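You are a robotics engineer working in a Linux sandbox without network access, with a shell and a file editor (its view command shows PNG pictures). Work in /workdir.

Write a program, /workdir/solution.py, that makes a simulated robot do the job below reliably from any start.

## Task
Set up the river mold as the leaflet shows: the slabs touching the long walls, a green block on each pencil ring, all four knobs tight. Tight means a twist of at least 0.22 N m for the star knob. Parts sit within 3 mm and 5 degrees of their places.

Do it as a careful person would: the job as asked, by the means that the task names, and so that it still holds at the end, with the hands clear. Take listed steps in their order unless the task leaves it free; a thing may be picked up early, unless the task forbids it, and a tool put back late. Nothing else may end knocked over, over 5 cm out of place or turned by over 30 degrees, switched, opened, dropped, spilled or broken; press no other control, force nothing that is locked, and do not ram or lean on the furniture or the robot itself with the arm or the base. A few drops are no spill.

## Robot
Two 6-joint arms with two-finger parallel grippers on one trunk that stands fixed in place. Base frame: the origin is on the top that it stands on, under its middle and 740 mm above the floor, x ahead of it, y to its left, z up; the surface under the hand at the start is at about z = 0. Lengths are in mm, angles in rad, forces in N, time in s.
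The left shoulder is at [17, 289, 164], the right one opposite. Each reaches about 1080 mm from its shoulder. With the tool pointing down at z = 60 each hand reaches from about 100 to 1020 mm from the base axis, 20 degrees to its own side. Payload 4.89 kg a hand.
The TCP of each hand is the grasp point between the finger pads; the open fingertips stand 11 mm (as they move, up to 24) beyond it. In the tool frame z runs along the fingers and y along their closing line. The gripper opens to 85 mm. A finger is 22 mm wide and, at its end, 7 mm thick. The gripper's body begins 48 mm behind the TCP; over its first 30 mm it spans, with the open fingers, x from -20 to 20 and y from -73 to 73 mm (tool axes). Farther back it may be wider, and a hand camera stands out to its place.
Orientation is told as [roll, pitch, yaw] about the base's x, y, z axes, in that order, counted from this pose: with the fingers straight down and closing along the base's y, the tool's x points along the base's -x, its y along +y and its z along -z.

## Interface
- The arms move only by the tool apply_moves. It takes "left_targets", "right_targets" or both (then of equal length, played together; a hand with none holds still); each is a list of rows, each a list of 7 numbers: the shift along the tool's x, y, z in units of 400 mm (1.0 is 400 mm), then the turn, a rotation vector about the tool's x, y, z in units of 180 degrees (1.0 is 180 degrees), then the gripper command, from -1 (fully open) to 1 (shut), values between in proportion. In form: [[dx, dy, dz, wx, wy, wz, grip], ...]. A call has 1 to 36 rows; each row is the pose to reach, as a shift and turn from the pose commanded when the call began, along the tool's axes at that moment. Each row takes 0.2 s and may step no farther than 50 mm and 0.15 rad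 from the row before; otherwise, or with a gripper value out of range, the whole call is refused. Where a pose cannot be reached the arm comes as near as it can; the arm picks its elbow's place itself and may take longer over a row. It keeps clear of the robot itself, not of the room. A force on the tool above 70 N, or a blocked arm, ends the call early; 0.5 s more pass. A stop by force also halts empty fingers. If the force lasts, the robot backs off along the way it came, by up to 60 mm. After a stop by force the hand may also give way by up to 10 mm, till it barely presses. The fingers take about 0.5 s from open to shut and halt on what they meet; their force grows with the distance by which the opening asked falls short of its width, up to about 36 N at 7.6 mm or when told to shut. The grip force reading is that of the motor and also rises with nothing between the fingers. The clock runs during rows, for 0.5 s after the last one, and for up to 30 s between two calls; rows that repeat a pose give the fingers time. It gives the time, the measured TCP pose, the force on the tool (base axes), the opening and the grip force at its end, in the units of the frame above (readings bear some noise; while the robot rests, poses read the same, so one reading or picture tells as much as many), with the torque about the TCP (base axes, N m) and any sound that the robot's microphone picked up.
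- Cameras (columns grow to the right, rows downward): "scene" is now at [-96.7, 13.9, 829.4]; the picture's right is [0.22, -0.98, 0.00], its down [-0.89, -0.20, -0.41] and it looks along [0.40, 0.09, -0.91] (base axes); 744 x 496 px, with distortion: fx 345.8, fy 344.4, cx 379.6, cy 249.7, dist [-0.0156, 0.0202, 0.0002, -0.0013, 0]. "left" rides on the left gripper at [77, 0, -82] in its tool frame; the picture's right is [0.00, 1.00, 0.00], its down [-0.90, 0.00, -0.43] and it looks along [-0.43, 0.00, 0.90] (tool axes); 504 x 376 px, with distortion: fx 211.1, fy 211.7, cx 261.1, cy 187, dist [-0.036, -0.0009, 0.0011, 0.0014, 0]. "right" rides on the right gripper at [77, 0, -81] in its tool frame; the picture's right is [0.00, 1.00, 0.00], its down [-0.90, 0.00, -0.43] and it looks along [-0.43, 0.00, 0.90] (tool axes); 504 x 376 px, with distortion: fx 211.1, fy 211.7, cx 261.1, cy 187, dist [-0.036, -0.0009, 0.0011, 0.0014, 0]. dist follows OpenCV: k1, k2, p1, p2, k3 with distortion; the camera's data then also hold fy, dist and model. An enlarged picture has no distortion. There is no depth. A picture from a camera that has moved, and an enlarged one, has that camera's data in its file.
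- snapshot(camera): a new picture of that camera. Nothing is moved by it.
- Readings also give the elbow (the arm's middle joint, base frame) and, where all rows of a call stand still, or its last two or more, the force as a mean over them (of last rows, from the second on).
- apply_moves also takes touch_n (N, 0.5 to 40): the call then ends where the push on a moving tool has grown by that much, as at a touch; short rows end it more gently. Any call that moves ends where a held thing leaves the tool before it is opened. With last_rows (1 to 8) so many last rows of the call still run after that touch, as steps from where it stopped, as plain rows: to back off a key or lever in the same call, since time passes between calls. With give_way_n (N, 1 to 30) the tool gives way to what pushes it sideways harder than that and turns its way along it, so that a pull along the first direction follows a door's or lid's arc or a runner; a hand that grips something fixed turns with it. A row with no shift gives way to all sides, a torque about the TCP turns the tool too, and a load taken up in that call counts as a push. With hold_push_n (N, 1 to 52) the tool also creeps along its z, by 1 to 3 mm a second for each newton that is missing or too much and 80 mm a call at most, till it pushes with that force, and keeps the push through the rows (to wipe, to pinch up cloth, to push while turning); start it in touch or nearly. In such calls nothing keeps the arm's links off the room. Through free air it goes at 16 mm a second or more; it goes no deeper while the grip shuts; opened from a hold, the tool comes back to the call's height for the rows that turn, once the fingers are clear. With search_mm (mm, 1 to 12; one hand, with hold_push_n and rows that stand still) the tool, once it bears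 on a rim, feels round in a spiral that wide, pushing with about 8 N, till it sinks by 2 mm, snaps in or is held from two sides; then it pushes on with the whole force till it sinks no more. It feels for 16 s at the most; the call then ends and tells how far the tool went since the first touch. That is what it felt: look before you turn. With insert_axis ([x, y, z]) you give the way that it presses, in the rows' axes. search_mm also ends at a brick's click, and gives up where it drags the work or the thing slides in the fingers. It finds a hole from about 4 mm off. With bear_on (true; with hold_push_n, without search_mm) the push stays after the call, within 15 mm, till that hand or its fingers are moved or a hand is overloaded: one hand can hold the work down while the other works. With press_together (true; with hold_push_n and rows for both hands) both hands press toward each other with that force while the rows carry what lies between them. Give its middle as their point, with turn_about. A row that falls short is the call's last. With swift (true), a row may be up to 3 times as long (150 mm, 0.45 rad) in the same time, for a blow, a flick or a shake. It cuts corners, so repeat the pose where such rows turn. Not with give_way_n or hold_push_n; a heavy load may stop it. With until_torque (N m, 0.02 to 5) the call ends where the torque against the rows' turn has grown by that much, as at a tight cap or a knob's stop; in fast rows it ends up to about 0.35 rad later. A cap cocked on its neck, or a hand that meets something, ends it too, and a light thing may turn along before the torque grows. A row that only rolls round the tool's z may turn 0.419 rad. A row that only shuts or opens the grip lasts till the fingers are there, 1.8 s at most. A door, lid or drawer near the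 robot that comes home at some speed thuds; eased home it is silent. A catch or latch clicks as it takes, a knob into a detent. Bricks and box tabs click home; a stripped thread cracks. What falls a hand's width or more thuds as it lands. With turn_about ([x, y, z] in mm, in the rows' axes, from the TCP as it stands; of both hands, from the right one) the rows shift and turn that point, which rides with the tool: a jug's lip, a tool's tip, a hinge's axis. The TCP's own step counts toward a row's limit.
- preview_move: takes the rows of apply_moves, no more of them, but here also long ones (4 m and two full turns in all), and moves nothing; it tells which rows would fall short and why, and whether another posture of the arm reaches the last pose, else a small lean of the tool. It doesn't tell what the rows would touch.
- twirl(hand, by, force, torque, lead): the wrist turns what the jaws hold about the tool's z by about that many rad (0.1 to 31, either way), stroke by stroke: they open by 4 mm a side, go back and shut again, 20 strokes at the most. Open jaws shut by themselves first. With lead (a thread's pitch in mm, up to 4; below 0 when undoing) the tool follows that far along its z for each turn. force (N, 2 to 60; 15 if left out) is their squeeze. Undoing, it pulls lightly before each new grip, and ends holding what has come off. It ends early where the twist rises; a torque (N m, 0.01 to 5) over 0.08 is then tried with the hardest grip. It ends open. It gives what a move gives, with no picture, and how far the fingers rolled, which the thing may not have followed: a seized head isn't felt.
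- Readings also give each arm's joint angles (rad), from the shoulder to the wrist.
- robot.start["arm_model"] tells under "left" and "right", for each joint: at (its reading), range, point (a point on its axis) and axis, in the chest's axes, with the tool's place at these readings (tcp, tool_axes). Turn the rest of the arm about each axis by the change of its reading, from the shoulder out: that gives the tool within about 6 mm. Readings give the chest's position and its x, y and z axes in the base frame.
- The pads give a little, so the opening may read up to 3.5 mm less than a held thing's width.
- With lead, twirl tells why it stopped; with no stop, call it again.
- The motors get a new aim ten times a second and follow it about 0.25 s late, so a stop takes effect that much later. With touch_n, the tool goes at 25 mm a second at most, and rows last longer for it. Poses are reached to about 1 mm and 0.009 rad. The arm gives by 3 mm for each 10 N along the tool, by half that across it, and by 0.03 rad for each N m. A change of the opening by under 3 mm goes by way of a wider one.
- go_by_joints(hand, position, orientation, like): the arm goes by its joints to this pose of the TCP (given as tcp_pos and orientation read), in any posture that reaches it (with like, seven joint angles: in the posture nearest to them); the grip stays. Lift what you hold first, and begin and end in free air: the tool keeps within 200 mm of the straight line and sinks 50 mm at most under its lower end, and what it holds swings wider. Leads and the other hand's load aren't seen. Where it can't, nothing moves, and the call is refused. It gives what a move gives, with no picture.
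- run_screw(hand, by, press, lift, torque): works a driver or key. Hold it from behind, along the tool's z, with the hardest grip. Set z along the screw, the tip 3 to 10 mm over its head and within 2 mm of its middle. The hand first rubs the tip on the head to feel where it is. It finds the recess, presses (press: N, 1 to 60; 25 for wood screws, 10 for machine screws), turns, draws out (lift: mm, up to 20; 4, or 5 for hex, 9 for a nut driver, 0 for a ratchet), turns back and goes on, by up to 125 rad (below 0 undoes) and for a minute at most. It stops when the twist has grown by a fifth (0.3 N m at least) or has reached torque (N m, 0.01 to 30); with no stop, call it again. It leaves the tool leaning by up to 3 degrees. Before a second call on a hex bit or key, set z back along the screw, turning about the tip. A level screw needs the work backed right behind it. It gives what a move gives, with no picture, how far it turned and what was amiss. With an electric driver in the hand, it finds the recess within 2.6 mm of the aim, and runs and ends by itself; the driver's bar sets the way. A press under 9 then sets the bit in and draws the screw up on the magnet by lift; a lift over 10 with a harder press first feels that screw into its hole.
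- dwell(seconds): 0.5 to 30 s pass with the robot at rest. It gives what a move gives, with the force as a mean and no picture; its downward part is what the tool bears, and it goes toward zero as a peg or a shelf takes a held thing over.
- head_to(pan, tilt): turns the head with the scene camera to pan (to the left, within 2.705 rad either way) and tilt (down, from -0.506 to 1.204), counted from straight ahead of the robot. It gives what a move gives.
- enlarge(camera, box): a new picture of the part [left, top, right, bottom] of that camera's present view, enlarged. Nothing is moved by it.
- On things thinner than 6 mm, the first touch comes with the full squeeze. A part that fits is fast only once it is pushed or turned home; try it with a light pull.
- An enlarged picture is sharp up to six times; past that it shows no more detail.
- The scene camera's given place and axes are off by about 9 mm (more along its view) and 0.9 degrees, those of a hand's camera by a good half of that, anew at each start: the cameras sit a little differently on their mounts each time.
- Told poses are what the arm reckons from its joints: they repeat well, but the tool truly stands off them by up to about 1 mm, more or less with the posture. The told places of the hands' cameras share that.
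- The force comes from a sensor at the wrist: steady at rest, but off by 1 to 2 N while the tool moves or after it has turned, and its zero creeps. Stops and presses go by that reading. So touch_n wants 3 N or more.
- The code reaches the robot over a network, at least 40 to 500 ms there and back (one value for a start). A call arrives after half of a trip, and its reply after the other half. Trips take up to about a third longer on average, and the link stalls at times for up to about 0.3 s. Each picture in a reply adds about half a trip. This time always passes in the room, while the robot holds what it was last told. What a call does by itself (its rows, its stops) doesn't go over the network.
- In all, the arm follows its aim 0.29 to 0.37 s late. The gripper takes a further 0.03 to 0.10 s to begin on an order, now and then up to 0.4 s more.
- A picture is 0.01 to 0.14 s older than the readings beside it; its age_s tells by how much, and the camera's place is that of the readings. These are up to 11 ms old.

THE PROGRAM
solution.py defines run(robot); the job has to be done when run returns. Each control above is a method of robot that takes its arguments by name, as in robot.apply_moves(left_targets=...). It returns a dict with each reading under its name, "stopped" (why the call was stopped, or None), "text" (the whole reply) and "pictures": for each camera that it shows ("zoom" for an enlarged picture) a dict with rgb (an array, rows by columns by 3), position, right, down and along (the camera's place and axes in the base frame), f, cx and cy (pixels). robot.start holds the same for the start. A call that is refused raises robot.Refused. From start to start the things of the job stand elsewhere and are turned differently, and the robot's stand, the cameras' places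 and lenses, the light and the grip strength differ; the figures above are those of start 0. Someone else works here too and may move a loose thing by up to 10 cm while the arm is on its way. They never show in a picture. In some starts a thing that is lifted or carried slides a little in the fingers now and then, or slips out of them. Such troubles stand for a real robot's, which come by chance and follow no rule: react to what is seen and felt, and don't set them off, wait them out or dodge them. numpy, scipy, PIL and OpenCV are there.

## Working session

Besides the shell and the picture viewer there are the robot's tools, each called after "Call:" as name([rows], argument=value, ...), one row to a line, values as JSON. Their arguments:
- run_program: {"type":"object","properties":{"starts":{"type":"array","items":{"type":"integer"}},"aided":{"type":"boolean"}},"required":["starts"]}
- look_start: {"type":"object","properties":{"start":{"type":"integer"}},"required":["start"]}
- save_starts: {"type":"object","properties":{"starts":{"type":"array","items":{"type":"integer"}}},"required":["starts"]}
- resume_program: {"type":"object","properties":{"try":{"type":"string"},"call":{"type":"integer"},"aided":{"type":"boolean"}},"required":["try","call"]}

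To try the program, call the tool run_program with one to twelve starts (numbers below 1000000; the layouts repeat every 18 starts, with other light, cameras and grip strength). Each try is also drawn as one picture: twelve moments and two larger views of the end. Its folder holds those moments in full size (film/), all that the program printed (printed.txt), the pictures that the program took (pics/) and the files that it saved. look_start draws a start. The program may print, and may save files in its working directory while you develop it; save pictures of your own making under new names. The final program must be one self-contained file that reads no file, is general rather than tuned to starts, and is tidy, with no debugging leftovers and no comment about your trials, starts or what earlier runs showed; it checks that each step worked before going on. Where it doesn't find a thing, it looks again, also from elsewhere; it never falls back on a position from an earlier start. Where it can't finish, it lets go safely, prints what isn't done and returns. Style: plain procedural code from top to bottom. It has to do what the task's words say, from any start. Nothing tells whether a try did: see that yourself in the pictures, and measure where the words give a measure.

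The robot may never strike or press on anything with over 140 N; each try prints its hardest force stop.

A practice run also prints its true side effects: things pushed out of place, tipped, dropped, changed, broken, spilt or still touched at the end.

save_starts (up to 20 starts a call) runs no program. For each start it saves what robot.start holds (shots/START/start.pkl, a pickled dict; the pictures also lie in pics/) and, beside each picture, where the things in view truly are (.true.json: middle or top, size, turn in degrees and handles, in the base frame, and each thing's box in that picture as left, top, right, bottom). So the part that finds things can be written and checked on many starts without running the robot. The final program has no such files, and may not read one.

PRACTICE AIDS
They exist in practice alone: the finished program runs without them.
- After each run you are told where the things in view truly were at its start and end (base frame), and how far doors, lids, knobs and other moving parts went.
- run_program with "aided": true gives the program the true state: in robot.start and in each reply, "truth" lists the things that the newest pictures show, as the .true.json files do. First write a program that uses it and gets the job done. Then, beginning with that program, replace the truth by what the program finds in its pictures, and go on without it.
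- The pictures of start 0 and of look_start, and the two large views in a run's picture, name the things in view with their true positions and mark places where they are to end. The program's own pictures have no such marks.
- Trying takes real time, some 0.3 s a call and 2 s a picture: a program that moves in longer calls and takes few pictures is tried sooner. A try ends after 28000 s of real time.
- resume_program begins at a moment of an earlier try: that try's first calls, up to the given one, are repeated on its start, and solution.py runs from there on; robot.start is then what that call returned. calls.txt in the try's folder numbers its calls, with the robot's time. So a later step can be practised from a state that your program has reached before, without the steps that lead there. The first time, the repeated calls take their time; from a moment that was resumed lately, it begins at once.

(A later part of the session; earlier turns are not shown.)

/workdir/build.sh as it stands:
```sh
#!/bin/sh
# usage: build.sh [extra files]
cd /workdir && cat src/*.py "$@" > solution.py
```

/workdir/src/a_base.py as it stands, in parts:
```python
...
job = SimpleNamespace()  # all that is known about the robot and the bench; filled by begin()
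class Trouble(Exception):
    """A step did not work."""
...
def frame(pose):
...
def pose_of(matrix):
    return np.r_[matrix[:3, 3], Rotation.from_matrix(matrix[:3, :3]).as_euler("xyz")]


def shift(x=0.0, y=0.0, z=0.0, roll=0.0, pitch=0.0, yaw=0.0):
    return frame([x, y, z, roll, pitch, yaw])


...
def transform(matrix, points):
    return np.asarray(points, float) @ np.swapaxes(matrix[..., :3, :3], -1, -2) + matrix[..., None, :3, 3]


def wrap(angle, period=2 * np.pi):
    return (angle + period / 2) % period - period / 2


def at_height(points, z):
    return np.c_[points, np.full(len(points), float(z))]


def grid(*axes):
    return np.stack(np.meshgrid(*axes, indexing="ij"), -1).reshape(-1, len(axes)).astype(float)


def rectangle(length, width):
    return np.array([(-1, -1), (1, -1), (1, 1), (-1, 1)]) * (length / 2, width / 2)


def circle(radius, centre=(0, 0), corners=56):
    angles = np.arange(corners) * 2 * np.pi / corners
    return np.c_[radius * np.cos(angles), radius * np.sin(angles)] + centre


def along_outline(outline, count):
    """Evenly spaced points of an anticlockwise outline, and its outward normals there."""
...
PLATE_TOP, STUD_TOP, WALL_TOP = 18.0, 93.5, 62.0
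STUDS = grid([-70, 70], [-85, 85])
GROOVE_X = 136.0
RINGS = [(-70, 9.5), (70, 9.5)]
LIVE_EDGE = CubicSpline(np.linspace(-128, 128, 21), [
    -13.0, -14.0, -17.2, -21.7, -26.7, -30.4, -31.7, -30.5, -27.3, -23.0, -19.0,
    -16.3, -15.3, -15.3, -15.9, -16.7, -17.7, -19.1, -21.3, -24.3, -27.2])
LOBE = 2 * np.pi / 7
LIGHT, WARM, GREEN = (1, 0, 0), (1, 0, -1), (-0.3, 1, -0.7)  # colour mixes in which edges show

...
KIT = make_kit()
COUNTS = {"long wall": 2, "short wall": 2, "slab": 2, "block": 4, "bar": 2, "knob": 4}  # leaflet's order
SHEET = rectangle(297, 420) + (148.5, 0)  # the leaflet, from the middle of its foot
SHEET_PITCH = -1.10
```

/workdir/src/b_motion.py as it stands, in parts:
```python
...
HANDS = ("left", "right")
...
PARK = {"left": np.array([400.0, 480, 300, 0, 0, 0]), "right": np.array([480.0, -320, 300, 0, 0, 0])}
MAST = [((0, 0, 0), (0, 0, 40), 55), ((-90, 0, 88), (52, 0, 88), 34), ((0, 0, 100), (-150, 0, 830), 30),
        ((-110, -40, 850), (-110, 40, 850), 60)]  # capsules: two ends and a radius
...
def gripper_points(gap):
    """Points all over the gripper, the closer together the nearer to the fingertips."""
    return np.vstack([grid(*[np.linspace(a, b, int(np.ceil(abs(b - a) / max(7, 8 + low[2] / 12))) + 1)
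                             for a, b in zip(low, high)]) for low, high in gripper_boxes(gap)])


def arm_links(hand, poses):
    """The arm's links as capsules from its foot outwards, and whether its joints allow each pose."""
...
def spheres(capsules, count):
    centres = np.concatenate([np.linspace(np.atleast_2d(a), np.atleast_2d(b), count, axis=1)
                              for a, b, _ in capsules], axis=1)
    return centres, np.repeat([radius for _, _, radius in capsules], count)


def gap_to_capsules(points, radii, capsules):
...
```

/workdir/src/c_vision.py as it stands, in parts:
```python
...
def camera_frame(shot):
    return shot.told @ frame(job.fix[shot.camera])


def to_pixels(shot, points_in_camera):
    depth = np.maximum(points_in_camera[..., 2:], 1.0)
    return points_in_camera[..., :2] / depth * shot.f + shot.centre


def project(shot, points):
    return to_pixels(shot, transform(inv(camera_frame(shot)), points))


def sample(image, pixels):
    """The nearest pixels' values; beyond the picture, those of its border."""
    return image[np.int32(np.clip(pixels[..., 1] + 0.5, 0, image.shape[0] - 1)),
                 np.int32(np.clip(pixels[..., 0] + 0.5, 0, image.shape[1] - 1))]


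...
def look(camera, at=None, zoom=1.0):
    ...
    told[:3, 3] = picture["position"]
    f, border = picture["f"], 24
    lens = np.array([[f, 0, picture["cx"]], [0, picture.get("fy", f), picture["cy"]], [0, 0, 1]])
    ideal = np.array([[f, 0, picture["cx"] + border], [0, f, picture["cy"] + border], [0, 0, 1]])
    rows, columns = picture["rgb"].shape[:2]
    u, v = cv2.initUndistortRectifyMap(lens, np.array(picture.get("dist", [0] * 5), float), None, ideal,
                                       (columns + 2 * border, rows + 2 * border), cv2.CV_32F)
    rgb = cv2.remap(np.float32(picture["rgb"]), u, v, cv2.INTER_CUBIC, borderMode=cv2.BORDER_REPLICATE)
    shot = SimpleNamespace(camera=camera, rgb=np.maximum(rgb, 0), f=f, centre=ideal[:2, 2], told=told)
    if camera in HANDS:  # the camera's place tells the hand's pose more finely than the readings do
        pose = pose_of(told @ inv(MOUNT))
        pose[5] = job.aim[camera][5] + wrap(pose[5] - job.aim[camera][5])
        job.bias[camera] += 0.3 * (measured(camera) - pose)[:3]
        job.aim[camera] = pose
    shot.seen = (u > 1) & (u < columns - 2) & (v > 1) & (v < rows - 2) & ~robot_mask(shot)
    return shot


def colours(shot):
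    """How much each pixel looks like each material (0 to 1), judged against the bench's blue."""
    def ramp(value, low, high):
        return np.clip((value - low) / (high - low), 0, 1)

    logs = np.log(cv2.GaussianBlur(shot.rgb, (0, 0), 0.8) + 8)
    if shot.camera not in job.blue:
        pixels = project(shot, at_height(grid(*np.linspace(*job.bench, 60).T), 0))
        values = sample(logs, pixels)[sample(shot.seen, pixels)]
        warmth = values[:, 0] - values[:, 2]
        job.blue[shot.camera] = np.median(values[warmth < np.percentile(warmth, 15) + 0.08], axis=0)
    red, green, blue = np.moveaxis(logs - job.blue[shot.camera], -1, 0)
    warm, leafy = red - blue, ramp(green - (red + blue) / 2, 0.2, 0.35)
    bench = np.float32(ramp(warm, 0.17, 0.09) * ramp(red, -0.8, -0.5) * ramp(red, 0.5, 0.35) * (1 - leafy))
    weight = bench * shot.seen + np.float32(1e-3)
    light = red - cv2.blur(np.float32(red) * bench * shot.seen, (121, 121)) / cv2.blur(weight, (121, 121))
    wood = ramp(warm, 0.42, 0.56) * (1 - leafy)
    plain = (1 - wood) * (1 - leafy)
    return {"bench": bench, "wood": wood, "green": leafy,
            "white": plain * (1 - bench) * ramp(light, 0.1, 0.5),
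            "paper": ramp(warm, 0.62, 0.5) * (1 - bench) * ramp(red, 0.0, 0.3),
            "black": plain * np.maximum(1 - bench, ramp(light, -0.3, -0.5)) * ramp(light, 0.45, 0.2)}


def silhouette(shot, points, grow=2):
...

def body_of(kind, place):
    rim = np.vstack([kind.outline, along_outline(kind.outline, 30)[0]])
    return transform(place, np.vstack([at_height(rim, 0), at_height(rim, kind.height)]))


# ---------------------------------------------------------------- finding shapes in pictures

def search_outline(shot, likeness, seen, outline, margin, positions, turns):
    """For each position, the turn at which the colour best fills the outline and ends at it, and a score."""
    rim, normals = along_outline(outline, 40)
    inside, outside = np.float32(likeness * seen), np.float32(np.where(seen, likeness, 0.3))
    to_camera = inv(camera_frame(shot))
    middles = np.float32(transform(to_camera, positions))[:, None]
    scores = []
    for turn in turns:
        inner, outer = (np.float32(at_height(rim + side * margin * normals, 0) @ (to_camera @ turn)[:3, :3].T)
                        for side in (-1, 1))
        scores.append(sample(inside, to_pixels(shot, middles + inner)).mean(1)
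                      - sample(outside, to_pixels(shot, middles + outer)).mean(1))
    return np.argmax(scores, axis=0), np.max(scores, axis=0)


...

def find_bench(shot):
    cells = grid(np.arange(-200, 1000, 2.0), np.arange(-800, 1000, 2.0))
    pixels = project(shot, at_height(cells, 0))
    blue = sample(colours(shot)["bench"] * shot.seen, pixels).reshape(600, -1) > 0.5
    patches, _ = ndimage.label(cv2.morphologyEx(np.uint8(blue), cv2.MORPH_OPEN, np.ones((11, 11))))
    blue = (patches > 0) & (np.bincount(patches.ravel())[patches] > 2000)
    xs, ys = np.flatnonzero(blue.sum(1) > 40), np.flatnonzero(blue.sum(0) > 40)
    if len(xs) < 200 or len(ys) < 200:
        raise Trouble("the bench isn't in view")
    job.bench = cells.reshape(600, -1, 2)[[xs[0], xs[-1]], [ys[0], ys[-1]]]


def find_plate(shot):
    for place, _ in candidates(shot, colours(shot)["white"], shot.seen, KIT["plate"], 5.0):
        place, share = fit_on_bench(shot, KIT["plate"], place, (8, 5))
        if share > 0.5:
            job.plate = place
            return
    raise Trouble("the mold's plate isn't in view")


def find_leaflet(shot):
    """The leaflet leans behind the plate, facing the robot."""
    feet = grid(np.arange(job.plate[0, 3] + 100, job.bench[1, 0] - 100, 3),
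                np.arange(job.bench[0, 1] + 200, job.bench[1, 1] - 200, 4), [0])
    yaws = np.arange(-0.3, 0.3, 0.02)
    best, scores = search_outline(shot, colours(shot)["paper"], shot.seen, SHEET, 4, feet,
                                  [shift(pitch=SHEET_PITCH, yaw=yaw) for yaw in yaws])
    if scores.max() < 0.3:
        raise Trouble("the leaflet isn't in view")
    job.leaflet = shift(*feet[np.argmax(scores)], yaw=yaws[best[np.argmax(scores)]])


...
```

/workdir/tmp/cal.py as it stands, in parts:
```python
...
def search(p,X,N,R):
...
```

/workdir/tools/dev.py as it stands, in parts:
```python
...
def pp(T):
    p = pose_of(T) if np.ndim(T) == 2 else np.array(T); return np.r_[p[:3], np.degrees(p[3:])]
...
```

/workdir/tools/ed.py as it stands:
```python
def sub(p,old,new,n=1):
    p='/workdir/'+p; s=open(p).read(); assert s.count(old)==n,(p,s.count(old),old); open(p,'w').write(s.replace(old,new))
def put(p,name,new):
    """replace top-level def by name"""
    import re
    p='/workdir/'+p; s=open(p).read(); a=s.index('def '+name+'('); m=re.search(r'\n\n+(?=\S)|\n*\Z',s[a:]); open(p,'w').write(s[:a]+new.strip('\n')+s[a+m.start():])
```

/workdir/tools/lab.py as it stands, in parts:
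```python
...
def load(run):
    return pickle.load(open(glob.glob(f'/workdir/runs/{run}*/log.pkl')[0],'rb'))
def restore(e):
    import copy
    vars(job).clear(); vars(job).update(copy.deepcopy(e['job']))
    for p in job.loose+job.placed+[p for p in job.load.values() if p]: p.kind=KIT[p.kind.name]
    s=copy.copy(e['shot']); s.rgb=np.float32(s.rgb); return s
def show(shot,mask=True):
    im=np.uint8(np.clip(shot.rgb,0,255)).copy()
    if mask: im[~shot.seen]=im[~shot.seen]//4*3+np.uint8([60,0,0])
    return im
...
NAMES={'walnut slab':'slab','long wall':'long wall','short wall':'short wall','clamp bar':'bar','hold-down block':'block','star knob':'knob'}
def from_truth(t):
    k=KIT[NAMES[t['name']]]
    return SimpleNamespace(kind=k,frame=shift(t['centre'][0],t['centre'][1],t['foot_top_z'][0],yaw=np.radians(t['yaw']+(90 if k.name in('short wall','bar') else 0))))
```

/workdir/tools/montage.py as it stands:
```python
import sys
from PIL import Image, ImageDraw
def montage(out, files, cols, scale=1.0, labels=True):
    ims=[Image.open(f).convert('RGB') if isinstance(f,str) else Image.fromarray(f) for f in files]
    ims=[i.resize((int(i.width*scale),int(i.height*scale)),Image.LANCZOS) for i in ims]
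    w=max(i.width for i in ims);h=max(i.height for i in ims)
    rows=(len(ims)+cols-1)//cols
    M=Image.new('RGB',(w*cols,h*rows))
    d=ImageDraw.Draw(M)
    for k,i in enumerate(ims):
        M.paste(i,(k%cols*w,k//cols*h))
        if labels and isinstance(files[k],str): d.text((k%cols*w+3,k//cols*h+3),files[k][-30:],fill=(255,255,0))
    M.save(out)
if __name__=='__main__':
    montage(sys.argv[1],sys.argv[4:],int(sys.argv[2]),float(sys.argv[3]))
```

Call:
run_program(starts=[1,2], aided=true)

```text
start 1: the program ran to its end; ended at 74 s after 352 calls; force stops 0; side effects: none; picture: runs/011_start1/film.png
truly, at the start (base frame, mm): walnut slab middle [392.0, 317.0, 10.0], turned 180.0 degrees; long wall middle [378.0, 582.0, 22.0], turned -171.0 degrees; short wall middle [366.0, -126.0, 22.0], turned -73.0 degrees; clamp bar middle [431.0, -441.0, 7.0], turned -86.0 degrees; walnut slab middle [336.0, 419.0, 10.0], turned -4.0 degrees; long wall middle [517.0, 507.0, 22.0], turned 173.0 degrees; short wall middle [202.0, -66.0, 22.0], turned -33.0 degrees; clamp bar middle [508.0, -351.0, 7.0], turned -111.0 degrees; hold-down block middle [279.0, -225.0, 12.0], turned -48.0 degrees; hold-down block middle [489.0, -176.0, 12.0], turned -33.0 degrees; hold-down block middle [222.0, 178.0, 12.0], turned -109.0 degrees; hold-down block middle [424.0, -194.0, 12.0], turned -179.0 degrees; star knob middle [84.0, -122.0, 10.0], turned -38.0 degrees; star knob middle [178.0, -272.0, 10.0], turned -122.0 degrees; star knob middle [289.0, -359.0, 10.0], turned -89.0 degrees; star knob middle [564.0, -182.0, 10.0], turned 22.0 degrees
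truly, at the end (base frame, mm): walnut slab middle [392.0, 317.0, 10.0], turned 180.0 degrees; long wall middle [378.0, 582.0, 22.0], turned -171.0 degrees; short wall middle [366.0, -126.0, 22.0], turned -73.0 degrees; clamp bar middle [431.0, -441.0, 7.0], turned -86.0 degrees; walnut slab middle [336.0, 419.0, 10.0], turned -4.0 degrees; long wall middle [517.0, 507.0, 22.0], turned 173.0 degrees; short wall middle [202.0, -66.0, 22.0], turned -33.0 degrees; clamp bar middle [508.0, -351.0, 7.0], turned -111.0 degrees; hold-down block middle [279.0, -225.0, 12.0], turned -48.0 degrees; hold-down block middle [489.0, -176.0, 12.0], turned -33.0 degrees; hold-down block middle [222.0, 178.0, 12.0], turned -109.0 degrees; hold-down block middle [424.0, -194.0, 12.0], turned -179.0 degrees; star knob middle [84.0, -122.0, 10.0], turned -38.0 degrees; star knob middle [178.0, -272.0, 10.0], turned -122.0 degrees; star knob middle [289.0, -359.0, 10.0], turned -89.0 degrees; star knob middle [564.0, -182.0, 10.0], turned 22.0 degrees
real 248 cpu 1 pictures 0

start 2: the program ran to its end; ended at 82 s after 352 calls; force stops 0; side effects: none; picture: runs/011_start2/film.png
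truly, at the start (base frame, mm): walnut slab middle [159.0, 273.0, 10.0], turned 17.0 degrees; long wall middle [425.0, 615.0, 22.0], turned 172.0 degrees; short wall middle [386.0, -98.0, 22.0], turned 79.0 degrees; clamp bar middle [552.0, -252.0, 7.0], turned -76.0 degrees; walnut slab middle [361.0, 394.0, 10.0], turned -1.0 degrees; long wall middle [514.0, 469.0, 22.0], turned 4.0 degrees; short wall middle [345.0, -186.0, 22.0], turned -103.0 degrees; clamp bar middle [349.0, -332.0, 7.0], turned -87.0 degrees; hold-down block middle [195.0, -25.0, 12.0], turned 63.0 degrees; hold-down block middle [231.0, 32.0, 12.0], turned 47.0 degrees; hold-down block middle [226.0, 93.0, 12.0], turned -164.0 degrees; hold-down block middle [492.0, -377.0, 12.0], turned -171.0 degrees; star knob middle [181.0, -94.0, 10.0], turned -148.0 degrees; star knob middle [398.0, -437.0, 10.0], turned 106.0 degrees; star knob middle [305.0, -262.0, 10.0], turned -56.0 degrees; star knob middle [151.0, -224.0, 10.0], turned -119.0 degrees
truly, at the end (base frame, mm): walnut slab middle [159.0, 273.0, 10.0], turned 17.0 degrees; long wall middle [425.0, 615.0, 22.0], turned 172.0 degrees; short wall middle [386.0, -98.0, 22.0], turned 79.0 degrees; clamp bar middle [552.0, -252.0, 7.0], turned -76.0 degrees; walnut slab middle [361.0, 394.0, 10.0], turned -1.0 degrees; long wall middle [514.0, 469.0, 22.0], turned 4.0 degrees; short wall middle [345.0, -186.0, 22.0], turned -103.0 degrees; clamp bar middle [349.0, -332.0, 7.0], turned -87.0 degrees; hold-down block middle [195.0, -25.0, 12.0], turned 63.0 degrees; hold-down block middle [231.0, 32.0, 12.0], turned 47.0 degrees; hold-down block middle [226.0, 93.0, 12.0], turned -164.0 degrees; hold-down block middle [492.0, -377.0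, 12.0], turned -171.0 degrees; star knob middle [181.0, -94.0, 10.0], turned -148.0 degrees; star knob middle [398.0, -437.0, 10.0], turned 106.0 degrees; star knob middle [305.0, -262.0, 10.0], turned -56.0 degrees; star knob middle [151.0, -224.0, 10.0], turned -119.0 degrees
real 268 cpu 1 pictures 0
```

```bash
cd /workdir && cat > tmp/selfc.py <<'E'
from lab import *
import re,collections
restore(load('010_start1')[12]); job.aim={h:PARK[h].copy() for h in HANDS}
D=sum([pickle.load(open(f,'rb')) for f in glob.glob('runs/011*/prev.pkl')],[])
C=collections.Counter(); good=[];bad=[]
def feats(h,P):
    links,al=arm_links(h,P); pts=transform(frame(P),gripper_points(85)); g=gripper_points(85)
    cam=pts[:,g[:,0]<-60]; fing=pts[:,g[:,0]>=-60]
    F={}
    for j,n in enumerate(['base','shoulder','upper','elbow','fore']):
        if j==3: continue
        for i,m in [(4,'fore'),(5,'w1'),(6,'w2'),(7,'w3')]:
            if i-j<2 or (i==4 and j==2) or (j==4 and i==6): continue
            c,r=spheres([links[i]],15); F[m+'-'+n]=gap_to_capsules(c,r,[links[j]])
        F['cam-'+n]=gap_to_capsules(cam,0,[links[j]]); F['grip-'+n]=gap_to_capsules(fing,0,[links[j]])
    c,r=spheres(links[1:],15); F['arm-mast']=gap_to_capsules(c,r,MAST);F['grip-mast']=gap_to_capsules(pts,0,MAST)
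    F['span']=norm(links[4][1]-links[0][1],axis=1)-118
    F['away']=norm((links[6][1]-links[0][1])[:,:2],axis=1)-134
    return F,al
for h,P,t in D:
    m=re.search(r'\(row (\d+): ([^;]*); short by ([\d.]+)',t)
    why=m.group(2) if m else 'ok'; k=int(m.group(1))-1 if m else 36
    C[why,k>4]+=1
    if k<=4: continue
    F,al=feats(h,P[4:]); X=np.array(list(F.values())).T
    good+=list(X[:k-4])
    if m: bad.append((why,h,P[k],X[k-4],al[k-4]))
print(C); names=list(F); good=np.array(good)
lo=good.min(0); print({n:(round(a),round(b)) for n,a,b in zip(names,lo,np.percentile(good,.3,axis=0))})
R=collections.defaultdict(list)
for why,h,p,x,al in bad:
    k=np.argmin(x); R[why[:30],names[k]].append(round(x[k]))
for k,v in R.items(): print(k,len(v),np.percentile(v,[0,10,50,90,97,100]))
E
./py tmp/selfc.py
```

```text
Counter({("the arm would meet the robot's body", True): 590, ("the arm would meet the robot's body", False): 53, ('the arm would meet the other arm', False): 20, ('ok', True): 15, ('joint 6 at its end (1 is at the shoulder)', False): 10, ('joint 6 at its end (1 is at the shoulder)', True): 8, ('the arm would meet the other arm', True): 3, ('joint 4 at its end (1 is at the shoulder)', True): 1})
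{'fore-base': (30, 38), 'w1-base': (28, 36), 'w2-base': (72, 77), 'w3-base': (73, 85), 'cam-base': (-2, 20), 'grip-base': (9, 21), 'fore-shoulder': (39, 44), 'w1-shoulder': (37, 42), 'w2-shoulder': (23, 29), 'w3-shoulder': (32, 50), 'cam-shoulder': (-17, 2), 'grip-shoulder': (-3, 11), 'w1-upper': (35, 40), 'w2-upper': (21, 27), 'w3-upper': (21, 53), 'cam-upper': (12, 20), 'grip-upper': (11, 30), 'w3-fore': (19, 36), 'cam-fore': (-13, -8), 'grip-fore': (12, 16), 'arm-mast': (-61, -19), 'grip-mast': (-34, -30), 'span': (27, 32), 'away': (37, 55)}
("the arm would meet the robot's", 'w2-upper') 186 [16. 20. 25. 26. 28. 31.]
("the arm would meet the robot's", 'grip-shoulder') 113 [-9.    2.   11.   19.   20.64 28.  ]
("the arm would meet the robot's", 'cam-shoulder') 83 [-22.    -9.     0.    11.6   19.62  27.  ]
("the arm would meet the robot's", 'arm-mast') 30 [-71.   -41.6  -18.5    2.     4.04  11.  ]
("the arm would meet the robot's", 'grip-mast') 96 [-33.  -31.  -22.5 -11.   -6.7   2. ]
("the arm would meet the robot's", 'grip-base') 34 [ 4.    8.   17.5  22.   26.04 30.  ]
("the arm would meet the robot's", 'cam-fore') 7 [-9.   -5.4  15.   20.4  20.82 21.  ]
("the arm would meet the robot's", 'grip-fore') 3 [18.   18.2  19.   20.6  20.88 21.  ]
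("the arm would meet the robot's", 'cam-base') 7 [-7.   -6.4  14.   19.2  20.46 21.  ]
("the arm would meet the robot's", 'w2-shoulder') 22 [18.   20.   21.   24.   25.37 26.  ]
('the arm would meet the other a', 'w3-fore') 1 [78. 78. 78. 78. 78. 78.]
('joint 6 at its end (1 is at th', 'grip-mast') 2 [-24.   -19.5   -1.5   16.5   19.65  21.  ]
('joint 6 at its end (1 is at th', 'w2-upper') 3 [35.   36.6  43.   58.2  60.86 62.  ]
("the arm would meet the robot's", 'span') 2 [22.   22.1  22.5  22.9  22.97 23.  ]
("the arm would meet the robot's", 'w1-base') 3 [25.   26.6  33.   40.2  41.46 42.  ]
("the arm would meet the robot's", 'w3-fore') 2 [17.   18.6  25.   31.4  32.52 33.  ]
("the arm would meet the robot's", 'w3-upper') 2 [21.   21.2  22.   22.8  22.94 23.  ]
('the arm would meet the other a', 'cam-fore') 1 [53. 53. 53. 53. 53. 53.]
('joint 6 at its end (1 is at th', 'arm-mast') 1 [15. 15. 15. 15. 15. 15.]
('joint 4 at its end (1 is at th', 'w3-upper') 1 [14. 14. 14. 14. 14. 14.]
('joint 6 at its end (1 is at th', 'grip-shoulder') 2 [41.   42.7  49.5  56.3  57.49 58.  ]
('the arm would meet the other a', 'grip-mast') 1 [32. 32. 32. 32. 32. 32.]
```

```bash
cd /workdir && ./py - <<'E'
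from lab import *
import collections
R=collections.defaultdict(list)
for r in ['010_start1/','010_start2','010_start4','010_start15']:
    for e in pickle.load(open(f'runs/{r}/log.pkl','rb')):
        if e['drift'] is not None: R[e['tag'].split(' ')[0]].append(pp(e['drift']))
for k,v in R.items(): print(k,len(v),'rms',np.sqrt(np.mean(np.square(v),0)),'max',abs(np.array(v)).max(0))
ims=[]
for r in ['010_start1/','010_start2','010_start4']:
    for e in pickle.load(open(f'runs/{r}/log.pkl','rb')):
        if e['tag'] in('held long wall','held short wall','lost long wall','lost knob'): ims.append(show(restore(e),False))
montage('tmp/m1.png',ims,4,.85)
E
```

```text
 32 rms [0.49 0.61 0.47 0.17 0.17 0.15] max [1.29 1.36 1.02 0.35 0.3  0.29]
survey 12 rms [0.82 0.46 1.1  0.21 0.17 0.19] max [1.56 0.75 2.05 0.39 0.27 0.47]
hover 40 rms [0.71 0.81 0.86 0.19 0.18 0.21] max [1.68 2.61 2.65 0.56 0.52 0.57]
pre 40 rms [0.35 0.45 0.43 0.15 0.15 0.18] max [0.63 0.96 0.99 0.35 0.41 0.38]
shut 40 rms [0.41 0.31 0.55 0.18 0.14 0.17] max [0.86 0.84 2.71 0.53 0.34 0.36]
held 39 rms [1.05 0.57 1.03 0.19 0.19 0.18] max [2.52 1.31 2.93 0.42 0.49 0.49]
heldzoom 39 rms [0.02 0.02 0.02 0.   0.   0.  ] max [0.1  0.11 0.09 0.01 0.01 0.01]
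lost 2 rms [0.21 0.16 0.02 0.04 0.03 0.27] max [0.28 0.22 0.03 0.05 0.04 0.38]
```

View /workdir/tmp/m1.png

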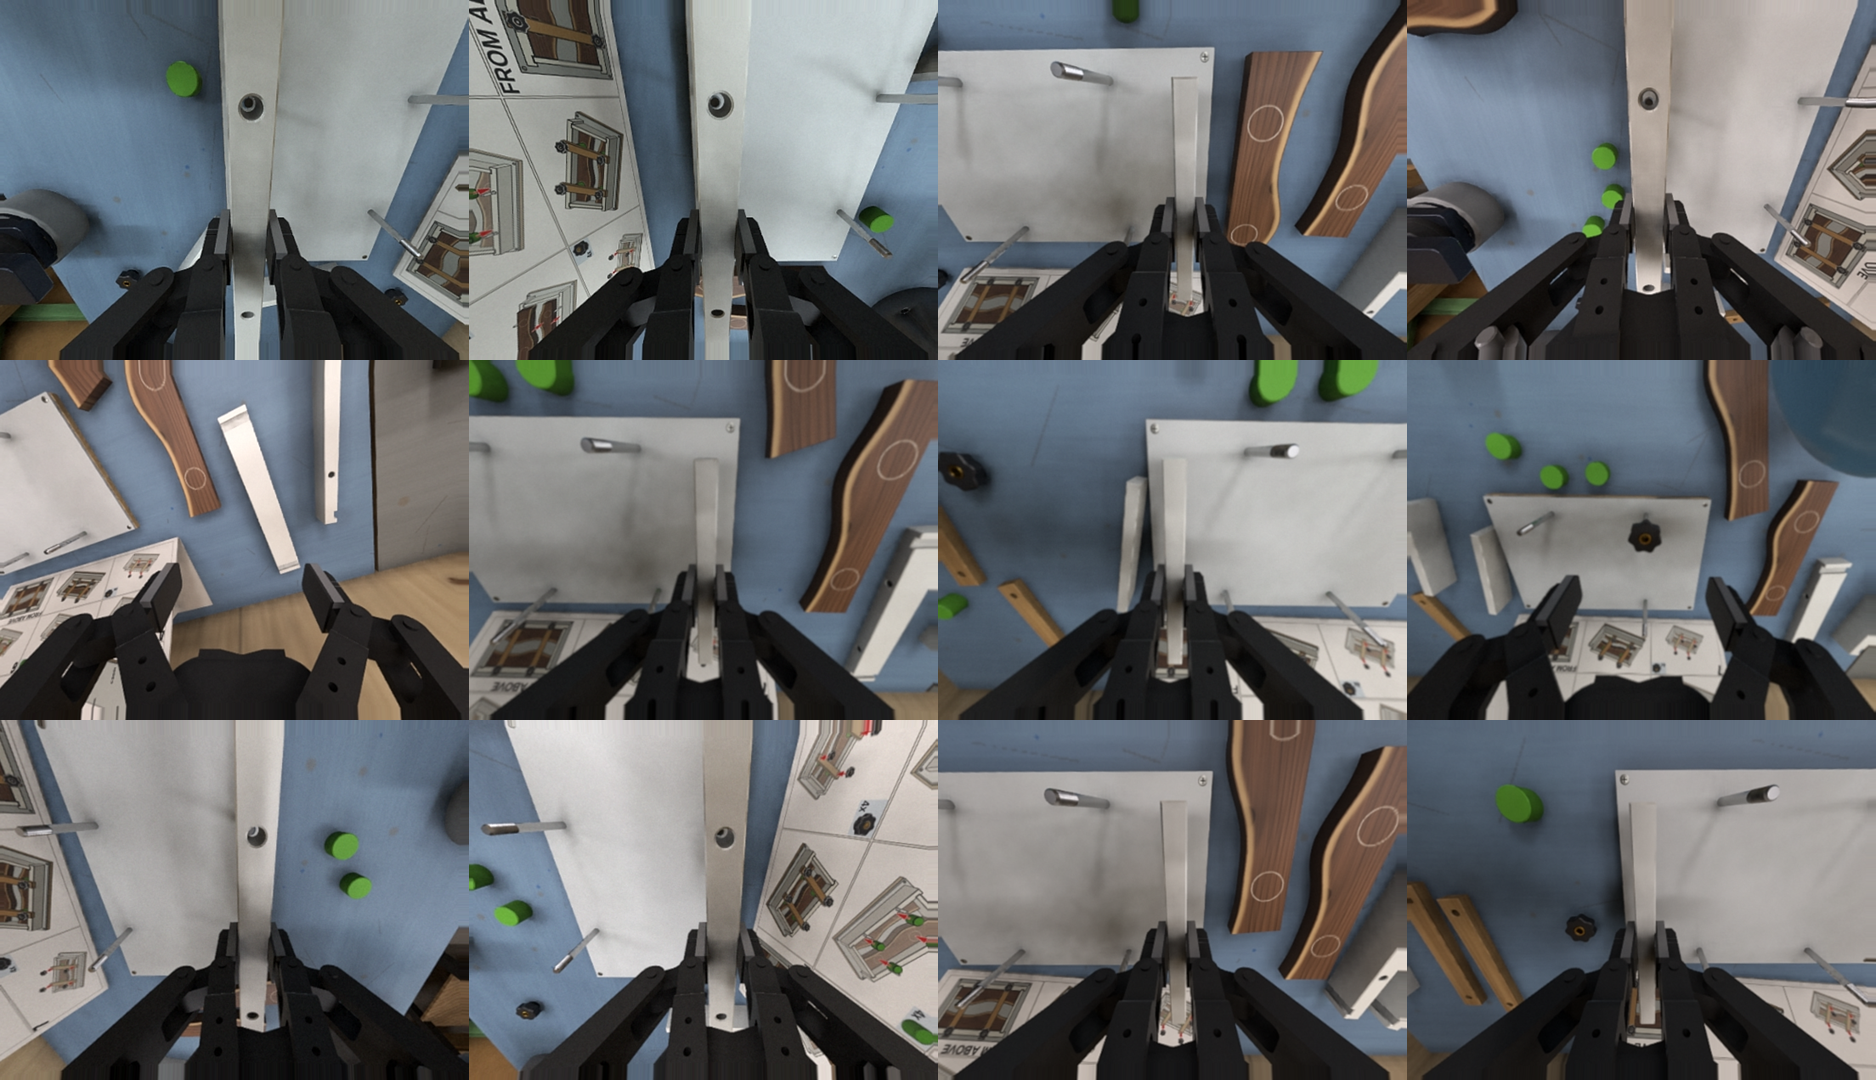

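```bash
cd /workdir && ./py - <<'E'
from ed import *
s=open('src/a_base.py').read()
a=s.index('LIGHT, WARM, GREEN ='); b=s.index('COUNTS =')
s=s[:a]+'''MIXES = {"light": (1, 0, 0), "white": (1, 0, -0.6), "wood": (1, 0, -1), "green": (-0.3, 1, -0.7),
         "black": (0, 0, -1)}  # the mix of red, green and blue in which each material stands out


def marking(outline, z, count, mix, look, up=1):
    """An edge on a flat face. Outwards the colour mix 'falls', 'rises' or 'changes', or it is a 'line'."""
    points, normals = along_outline(outline, count)
    outward = at_height(normals, 0)
    return SimpleNamespace(points=at_height(points, z), along=np.cross((0, 0, 1), outward), outward=outward,
                           faces=np.tile([[(0, 0, up), (0, 0, 0)]], (count, 1, 1)), mix=MIXES[mix], look=look)


def prism(outline, low, high, count, mix, chamfer=1.0):
    """A prism's edges with the two faces that meet in each. An edge is part of the silhouette
    where just one of the two faces the camera."""
    points, normals = along_outline(outline, count)
    side = at_height(normals, 0)
    along, rows = np.cross((0, 0, 1), side), []
    for z, up in ((low, -1), (high, 1)):
        cap = at_height(0 * points, up)
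        rows.append((at_height(points, z - up * chamfer), along, side, side + cap))
        rows.append((at_height(points - chamfer * normals, z), along, side + cap, cap))
    side = np.cross(at_height(np.roll(outline, -1, 0) - outline, 0), (0, 0, 1))
    side /= norm(side, axis=1)[:, None]
    for z in np.arange(low + 3, high - 2, 4):
        rows.append((at_height(outline, z), at_height(0 * outline, 1), side, np.roll(side, 1, 0)))
    points, along, first, second = map(np.vstack, zip(*rows))
    return SimpleNamespace(points=points, along=along, outward=first + second, faces=np.stack([first, second], 1),
                           mix=MIXES[mix], look="falls")


def make_kit():
    """The shapes. period is the turn after which one looks the same. It is gripped at the point
    grip, across its width, with the fingertips bite below its top."""
    def kind(name, outline, height, colour, period, markings=(), low=0, chamfer=1.0, width=0, grip=(0, 0), bite=0):
        length = np.ptp(outline[:, 0])
        rim = np.vstack([outline, along_outline(outline, int(length / 4))[0]])
        return name, SimpleNamespace(
            name=name, outline=outline, length=length, height=height, colour=colour, period=period,
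            edges=[prism(outline, low, height, 200 if length > 100 else 70, colour, chamfer), *markings],
            body=np.vstack([at_height(rim, 0), at_height(rim, height)]), middle=shift(z=height / 2),
            round=length < 100, width=width, grip=grip, bite=bite)

    def holes(x, height, look):
        return [marking(circle(4.5, (side * x, 0)), z, 24, "light", look, up)
                for side in (-1, 1) for z, up in ((1, -1), (height - 1, 1))]

    groove = np.array([(-6.5, -10), (-6.5, -5), (6.5, -5), (6.5, -10)])
    wall = np.vstack([(-150, -10), groove - (GROOVE_X, 0), groove + (GROOVE_X, 0), rectangle(300, 20)[1:]])
    xs = np.linspace(-129, 129, 44)
    slab = np.vstack([np.c_[xs, LIVE_EDGE(xs)], (129, 31.5), (-129, 31.5)])
    star = circle(17.1 + 1.9 * np.cos(np.arange(42) * np.pi / 3), corners=42) @ [(0, 1), (-1, 0)]
    rings = [marking(circle(16.8, ring), 20, 40, "light", "line") for ring in RINGS]
    brass = [marking(circle(6.2), 19, 40, "wood", "falls")]
    return dict([
        kind("plate", rectangle(327.2, 217.3), PLATE_TOP, "white", np.pi, low=PLATE_TOP, chamfer=0),
        kind("long wall", wall, 44, "white", np.pi, holes(70, 44, "rises"), width=20, bite=20),
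        kind("short wall", rectangle(159, 12), 44, "white", np.pi, width=12, bite=20),
        kind("slab", slab, 20, "wood", 2 * np.pi, rings, chamfer=0, width=47.5, grip=(28, 7.8), bite=12),
        kind("bar", rectangle(208, 26), 14, "wood", np.pi, holes(85, 14, "changes"), width=26, bite=11),
        kind("block", circle(15), 24, "green", 0, width=30, bite=18),
        kind("knob", star, 19, "black", LOBE, brass, low=8, width=36, grip=(0, 0.9), bite=15)])


KIT = make_kit()
'''+s[b:]
open('src/a_base.py','w').write(s)

s=open('src/c_vision.py').read()
a=s.index('def body_of'); b=s.index('# ---------------------------------------------------------------- finding shapes')
s=s[:a]+'''def shadow_of(shot, things, grow=2):
    """The pixels that these things cover."""
    mask = np.zeros(shot.seen.shape, bool)
    for thing in things:
        mask |= silhouette(shot, transform(thing.frame, thing.kind.body), grow)
    return mask


def without(shot, hidden):
    return SimpleNamespace(**{**vars(shot), "seen": shot.seen & ~hidden})


'''+s[b:]
a=s.index('def search_outline'); b=s.index('def find_bench')
s=s[:a]+'''def edge_in_picture(shot, feature, in_camera):
    """The points of an edge that face the camera, their pixels, outward normals and pixels per mm."""
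    facing = ((inv(in_camera)[:3, 3] - feature.points)[:, None] * feature.faces).sum(2) > 0
    shown = facing[:, 0] != facing[:, 1]
    points = feature.points[shown]
    pixels, ahead, outward = (to_pixels(shot, transform(in_camera, points + step))
                              for step in (0, feature.along[shown], feature.outward[shown]))
    normals = (ahead - pixels)[:, ::-1] * (1, -1)
    normals /= np.maximum(norm(normals, axis=1), 1e-9)[:, None]
    normals *= np.sign(((outward - pixels) * normals).sum(1))[:, None]
    return points, pixels, normals, shot.f / np.maximum(transform(in_camera, points)[:, 2:], 40)


def trace_edge(shot, feature, in_camera, reach):
    """Looks for an edge within reach (mm) of where it is expected. Gives the model's points that
    are in view, the pixels found for them, the edge's normals there and which were clear."""
    points, pixels, normals, scale = edge_in_picture(shot, feature, in_camera)
    keep = sample(shot.seen, pixels + 2 * normals) & sample(shot.seen, pixels - 2 * normals)
    points, pixels, normals, wide = points[keep], pixels[keep], normals[keep], np.clip(reach * scale[keep], 1.5, 60)
    if not keep.any():
        return points, pixels, normals, np.zeros(0, bool)
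    steps = np.arange(-wide.max() - 3, wide.max() + 3, 0.5)
    across = pixels[:, None] + steps[:, None] * normals[:, None]
    if feature.mix not in shot.mixes:
        shot.mixes[feature.mix] = cv2.GaussianBlur(shot.rgb @ np.float32(feature.mix), (0, 0), 0.7)
    profile = ndimage.map_coordinates(shot.mixes[feature.mix], [across[..., 1], across[..., 0]],
                                      order=1, mode="nearest")
    slope = 2 * ndimage.gaussian_filter1d(profile, 1.3, axis=1, order=1)
    answer = {"falls": -slope, "rises": slope, "changes": abs(slope),
              "line": -6 * ndimage.gaussian_filter1d(slope, 1.5, axis=1, order=1)}[feature.look]
    peaks = (answer >= np.roll(answer, 1, 1)) & (answer > np.roll(answer, -1, 1)) & (abs(steps) < wide)
    peaks &= sample(shot.seen, across)
    best = np.argmax(answer * peaks * (1 - 0.5 * (steps / wide) ** 2), axis=1)
    rows = np.arange(len(best))
    before, top, after = (answer[rows, (best + k) % len(steps)] for k in (-1, 0, 1))
    offset = steps[best] + 0.25 * np.clip((after - before) / np.maximum(2 * top - before - after, 1e-6), -1, 1)
    return points, pixels + offset[:, None] * normals, normals, peaks[rows, best] & (top > 1.5)


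def fit_edges(shots, edges, in_camera, spread, reaches):
    """Finds the numbers x, each about 0 +- spread, at which in_camera(x, shot) lays the edges onto
    the pictures. Gives x and the share of the edges in view that agree."""
    spread = np.array(spread, float)
    x, unit = np.zeros(len(spread)), np.eye(len(spread))

    def misses(scaled):
        return np.concatenate([((to_pixels(shot, transform(in_camera(scaled * spread, shot), points)) - pixels)
                                * normals).sum(1)[clear] for shot, (points, pixels, normals, clear) in traces])

    for reach in reaches:
        traces = [(shot, [np.concatenate(parts) for parts in zip(*[
            trace_edge(shot, feature, in_camera(x * spread, shot), reach) for feature in edges])]) for shot in shots]
        miss = misses(x)
        if len(miss) < 12:
            return x * spread, 0.0
        slopes = np.array([(misses(x + 1e-3 * step) - miss) / 1e-3 for step in unit])
        for _ in range(6):
            weighted = slopes / (max(0.4, 1.5 * np.percentile(abs(miss), 75)) ** 2 + miss ** 2)
            x = x - np.linalg.solve(weighted @ slopes.T + 9 * unit, weighted @ miss + 9 * x)
            miss = misses(x)
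    allowed = np.concatenate([np.full(trace[3].sum(), max(1.3, shot.f / 250)) for shot, trace in traces])
    return x * spread, (abs(miss) < allowed).sum() / sum(len(trace[3]) for _, trace in traces)


LEVEL = (8, 8, 0.2, 0.001, 0.001, 0.3)  # how far the pose of something that lies flat may be off


def fit_thing(shots, kind, place, spread=LEVEL, reaches=(5, 3, 1.5), pivot=None):
    """Refines a thing's place by shifts and turns in the axes of pivot (else level, about its middle)."""
    pivot = shift(*(place @ kind.middle)[:3, 3]) if pivot is None else pivot
    before, after = {id(shot): inv(camera_frame(shot)) @ pivot for shot in shots}, inv(pivot) @ place
    x, share = fit_edges(shots, kind.edges, lambda x, shot: before[id(shot)] @ frame(x) @ after, spread, reaches)
    return pivot @ frame(x) @ after, share


def search_outline(shot, likeness, feature, places, positions):
    """Shifts each of the places to each of the positions. Gives for each position the place with
    which the colour best fills the silhouette and ends at it, and a score from 0 to 1."""
    inside, outside = np.float32(likeness * shot.seen), np.float32(np.where(shot.seen, likeness, 0.3))
    to_camera, centre = inv(camera_frame(shot)), positions.mean(0)
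    moves = np.float32((positions - centre) @ to_camera[:3, :3].T)[:, None]
    scores = np.zeros((len(places), len(positions)))
    for score, place in zip(scores, places):
        in_camera = to_camera @ shift(*centre) @ place
        points, _, normals, scale = edge_in_picture(shot, feature, in_camera)
        some = np.linspace(0, len(points) - 1, 48).astype(int)
        points, margin = np.float32(transform(in_camera, points[some])), (np.maximum(3.5 * scale, 1.5) * normals)[some]
        k = np.flatnonzero(sample(inside, to_pixels(shot, moves + points[::6]) - margin[::6]).mean(1) > 0.5)
        pixels = to_pixels(shot, moves[k] + points)
        score[k] = sample(inside, pixels - margin).mean(1) - sample(outside, pixels + margin).mean(1)
    return scores.argmax(0), scores.max(0)


def best_place(shot, patch, kind, lie=np.eye(4), step=3.0):
    """Where a thing that lies in this way explains a patch of the picture best, and a score."""
    middle = (lie @ kind.middle)[:3, 3]
    cells = at_height(grid(*[np.arange(*span, step) for span in job.bench.T]), 0)
    cells = cells[sample(patch, project(shot, cells + middle))]
    if not len(cells):
        return lie, 0.0
    period = kind.period if abs(lie[2, 2]) > 0.99 else 2 * np.pi
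    places = [shift(yaw=yaw) @ lie for yaw in np.arange(0, period + 1e-6, min(14 / kind.length, 0.22))]
    best, scores = search_outline(shot, colours(shot)[kind.colour], kind.edges[0], places, cells)
    k = np.argmax(scores)
    return shift(*cells[k]) @ places[best[k]], scores[k]


def judge(shot, kind, place):
    """How much of a thing's silhouette is in view, and how well its colour stops there: all round,
    and at the worse of its ends."""
    points, pixels, normals, scale = edge_in_picture(shot, kind.edges[0], inv(camera_frame(shot)) @ place)
    margin, likeness = (1.2 + 1.5 * scale) * normals, colours(shot)[kind.colour]
    in_view = sample(shot.seen, pixels + margin) & sample(shot.seen, pixels - margin)
    step = sample(likeness, pixels - margin) - sample(likeness, pixels + margin)
    ends = [] if kind.round else [side * points[:, 0] > kind.length / 2 - 1.1 for side in (-1, 1)]
    scores = [(step[in_view & group] > 0.25).mean() for group in [True] + ends if (in_view & group).sum() > 2]
    return SimpleNamespace(in_view=in_view.mean(), score=min(scores, default=0),
                           ends=sum(in_view[end].sum() > 2 for end in ends) + 2 * kind.round)


'''+s[b:]
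open('src/c_vision.py','w').write(s)
sub('src/c_vision.py','''    shot = SimpleNamespace(camera=camera, rgb=np.maximum(rgb, 0), f=f, centre=ideal[:2, 2], told=told)
''','''    shot = SimpleNamespace(camera=camera, rgb=np.maximum(rgb, 0), f=f, centre=ideal[:2, 2], told=told,
                           mixes={}, colours={})
''')
sub('src/c_vision.py','''    logs = np.log(cv2.G''','''    if shot.colours:
        return shot.colours
    logs = np.log(cv2.G''')
sub('src/c_vision.py','''    return {"bench": bench, "wood": wood, "green": leafy,
            "white": plain * (1 - bench) * ramp(light, 0.1, 0.5),
            "paper": ramp(warm, 0.62, 0.5) * (1 - bench) * ramp(red, 0.0, 0.3),
            "black": plain * np.maximum(1 - bench, ramp(light, -0.3, -0.5)) * ramp(light, 0.45, 0.2)}
''','''    shot.colours.update(bench=bench, wood=wood, green=leafy,
                        white=plain * (1 - bench) * ramp(light, -0.25, 0.1),
                        paper=ramp(warm, 0.62, 0.5) * (1 - bench) * ramp(red, 0.0, 0.3),
                        black=plain * np.maximum(1 - bench, ramp(light, -0.3, -0.5)) * ramp(light, 0.3, 0.0))
    return shot.colours
''')
put('src/c_vision.py','find_plate','''
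def find_plate(shot):
    place, _ = best_place(shot, colours(shot)["white"] > 0.5, KIT["plate"], step=5.0)
    job.plate, share = fit_thing([shot], KIT["plate"], place, reaches=(8, 5))
    if share < 0.5:
        raise Trouble("the mold's plate isn't in view")
''')
sub('src/c_vision.py','''    best, scores = search_outline(shot, colours(shot)["paper"], shot.seen, SHEET, 4, feet,
                                  [shift(pitch=SHEET_PITCH, yaw=yaw) for yaw in yaws])
''','''    best, scores = search_outline(shot, colours(shot)["paper"], marking(SHEET, 0, 48, "light", "falls"),
                                  [shift(pitch=SHEET_PITCH, yaw=yaw) for yaw in yaws], feet)
''')
sub('src/a_base.py','''        kind("plate", rectangle(327.2, 217.3), PLATE_TOP, "white", np.pi, low=PLATE_TOP, chamfer=0),''','''        kind("plate", rectangle(327.2, 217.3), PLATE_TOP, "light", np.pi, low=PLATE_TOP, chamfer=0),''')
sub('src/c_vision.py','paper=ramp','light=ramp'); sub('src/c_vision.py','["paper"]','["light"]')
sub('src/c_vision.py','colours(shot)["white"] > 0.5, KIT["plate"]','colours(shot)["light"] > 0.5, KIT["plate"]')
open('src/d_scan.py','w').write('''# ---------------------------------------------------------------- keeping track of the loose parts

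class Part:
    def __init__(self, kind, place):
        self.kind, self.frame, self.held = kind, place, None  # held: its frame in the hand that has it


def missing(kind):
    known = job.loose + job.placed + [part for part in job.load.values() if part]
    return COUNTS[kind.name] - sum(part.kind is kind for part in known)


def open_bench(shot):
    """The picture without the mold, the leaflet, what the hands hold and all beyond the bench."""
    sheet = transform(job.leaflet @ shift(pitch=SHEET_PITCH), at_height(along_outline(SHEET, 400)[0], 0))
    corners = job.bench.mean(0) + along_outline(rectangle(*np.ptp(job.bench, axis=0)), 400)[0]
    hidden = silhouette(shot, sheet, 3) | ~silhouette(shot, np.vstack([at_height(corners, z) for z in (0, 45)]))
    for stud in STUDS:
        hidden |= silhouette(shot, transform(job.plate, grid([-4, 4], [-4, 4], [PLATE_TOP, STUD_TOP]) + (*stud, 0)))
    carried = [Part(part.kind, frame(job.aim[hand]) @ part.held) for hand, part in job.load.items() if part]
    return without(shot, hidden | shadow_of(shot, [Part(KIT["plate"], job.plate)] + job.placed + carried))


def follow(shot, part):
    """Refines a known part's place; forgets the part where the picture shows that it has gone."""
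    shot = without(shot, shadow_of(shot, [other for other in job.loose if other is not part]))
    if judge(shot, part.kind, part.frame).in_view < 0.45:
        return
    place, share = fit_thing([shot], part.kind, part.frame)
    verdict = judge(shot, part.kind, place)
    sharpness = shot.f / norm(place[:3, 3] - shot.told[:3, 3])
    if share > 0.65 and verdict.score > 0.4:
        part.seen_in = shot.rgb
        if sharpness > 0.7 * part.sharpness:
            part.frame, part.sharpness = place, sharpness
    elif verdict.score < 0.25 and sharpness > 0.3:
        job.loose.remove(part)


def discover(shot, kind, lie=np.eye(4)):
    """Adds the parts of this kind that the picture shows and that aren't known yet."""
    shot = without(shot, shadow_of(shot, job.loose))
    likely = cv2.morphologyEx(np.uint8(colours(shot)[kind.colour] * shot.seen > 0.5), cv2.MORPH_OPEN, np.ones((3, 3)))
    patches, count = ndimage.label(ndimage.binary_fill_holes(likely))
    for label in np.flatnonzero(np.bincount(patches.ravel())[1:] > 1.2 * kind.length) + 1:
        while True:
            place, score = best_place(shot, (patches == label) & shot.seen, kind, lie)
            if score < 0.45:
                break
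            place, share = fit_thing([shot], kind, place)
            verdict = judge(shot, kind, place)
            if share < 0.7 or verdict.score < 0.55 or verdict.in_view < 0.75 or verdict.ends < 2:
                break
            part = Part(kind, place)
            part.seen_in, part.sharpness = shot.rgb, shot.f / norm(place[:3, 3] - shot.told[:3, 3])
            job.loose.append(part)
            shot = without(shot, shadow_of(shot, [part]))


def scan(shot):
    shot = open_bench(shot)
    for part in list(job.loose):
        follow(shot, part)
    for name in COUNTS:
        discover(shot, KIT[name])


''')
E
cat >> tools/lab.py <<'E'
_restore=restore
def restore(e):
    s=_restore(e); s.mixes={}; s.colours={}; return s
def load(run):
    g=glob.glob(f'/workdir/runs/{run}/log.pkl') or glob.glob(f'/workdir/runs/{run}*/log.pkl')
    return pickle.load(open(g[0],'rb'))
def draw(im,shot,kind,place,col=(0,255,0),scale=1):
    for f in kind.edges:
        for p in edge_in_picture(shot,f,inv(camera_frame(shot))@place)[1]:
            if abs(p).max()<3000: cv2.circle(im,tuple(np.int32(np.round((p+.5)*scale-.5))),0,col)
    return im
def truths(e): return [from_truth(t) for t in e['truth'] if t['name'] in NAMES]
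def err(p,T):
    c=[t for t in T if t.kind is p.kind]
    if not c: return np.full(3,999.)
    t=min(c,key=lambda t:norm(t.frame[:3,3]-p.frame[:3,3])); d=pose_of(inv(t.frame)@p.frame)
    return np.r_[d[:2],np.degrees(wrap(d[5]+(np.pi/2 if p.kind.name=='knob' else 0),p.kind.period)) if p.kind.period else 0]
E
cat > tmp/t4.py <<'E'
from lab import *
ims=[]
for r in sys.argv[1:]:
    L=load(r)
    for i,e in enumerate(L):
        if e['tag'].split(' ')[0] not in('','survey','hover'): continue
        s=restore(e); 
        if i<10:
            aim=job.aim; restore(L[10]); job.aim=aim
        job.loose=[]; t=time.time(); scan(s); T=truths(e); im=show(open_bench(s)); bad=0
        out=[]
        for p in job.loose:
            d=err(p,T); draw(im,s,p.kind,p.frame)
            if abs(d[:2]).max()>(6 if s.camera=='scene' else 3.5) or abs(d[2])>(10 if p.kind.round else 2): out.append(('BAD',p.kind.name,d)); bad=1
        for q in T:
            v=judge(open_bench(s),q.kind,q.frame)
            if v.in_view>.9 and v.ends==2 and abs(err(q,job.loose)[:2]).max()>8 and s.f/norm(q.frame[:3,3]-s.told[:3,3])>(.5 if s.camera!='scene' else 0):
                pl,sh=fit_thing([s],q.kind,q.frame@shift(yaw=-np.pi/2*q.kind.round)); out.append(('MISS',q.kind.name,round(sh,2),round(judge(s,q.kind,pl).score,2))); draw(im,s,q.kind,pl,(255,0,255)); bad=1
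        if bad: print(len(ims),r,i,e['tag'],s.camera,len(job.loose),round(time.time()-t,1),*out); ims.append(im)
    print(r,'last time',time.time()-t)
if ims: montage('tmp/m1.png',ims[:9],3,.8)
E
./build.sh tools/collect.py tools/dev.py; ./py tmp/t4.py 010_start1 010_start2
```

```text
0 010_start1 0  scene 10 1.4 ('MISS', 'knob', np.float64(0.98), np.float64(0.99))
1 010_start1 2  right 4 0.7 ('BAD', 'bar', array([ 2.14, -4.27,  0.12]))
2 010_start1 8  left 4 1.0 ('MISS', 'short wall', np.float64(0.98), np.float64(0.74))
3 010_start1 9 survey scene 14 1.3 ('MISS', 'long wall', np.float64(0.86), np.float64(0.76))
4 010_start1 11 survey right 3 0.5 ('MISS', 'block', np.float64(0.62), np.float64(1.0))
5 010_start1 14 hover long wall left 2 1.0 ('MISS', 'long wall', np.float64(0.92), np.float64(0.92))
010_start1 last time 0.7151095867156982
6 010_start2 0  scene 10 1.2 ('BAD', 'knob', array([  3.74,   1.77, -13.29])) ('MISS', 'knob', np.float64(1.0), np.float64(1.0)) ('MISS', 'knob', np.float64(0.89), np.float64(1.0))
7 010_start2 3  right 0 0.8 ('MISS', 'block', np.float64(0.62), np.float64(1.0)) ('MISS', 'block', np.float64(0.66), np.float64(1.0)) ('MISS', 'block', np.float64(0.56), np.float64(1.0))
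8 010_start2 4  right 3 1.0 ('BAD', 'knob', array([-5.01,  0.1 , -0.25]))
9 010_start2 5  left 3 0.7 ('MISS', 'block', np.float64(0.64), np.float64(1.0))
10 010_start2 9 survey scene 12 1.3 ('BAD', 'knob', array([  3.48,   1.33, -12.09])) ('MISS', 'long wall', np.float64(0.93), np.float64(0.5)) ('MISS', 'knob', np.float64(1.0), np.float64(1.0)) ('MISS', 'knob', np.float64(0.98), np.float64(1.0))
11 010_start2 12 survey right 8 0.9 ('MISS', 'block', np.float64(0.56), np.float64(0.99)) ('MISS', 'knob', np.float64(0.75), np.float64(0.91))
12 010_start2 13 survey scene 3 0.9 ('MISS', 'knob', np.float64(1.0), np.float64(1.0)) ('MISS', 'knob', np.float64(0.96), np.float64(0.98)) ('MISS', 'knob', np.float64(0.99), np.float64(1.0))
13 010_start2 14 hover long wall left 1 0.6 ('MISS', 'long wall', np.float64(0.94), np.float64(0.92))
14 010_start2 33 hover slab left 1 0.6 ('MISS', 'block', 0.0, np.float64(0.0))
15 010_start2 43 hover block right 3 0.6 ('MISS', 'knob', np.float64(0.68), np.float64(0.65))
010_start2 last time 0.38779354095458984
```

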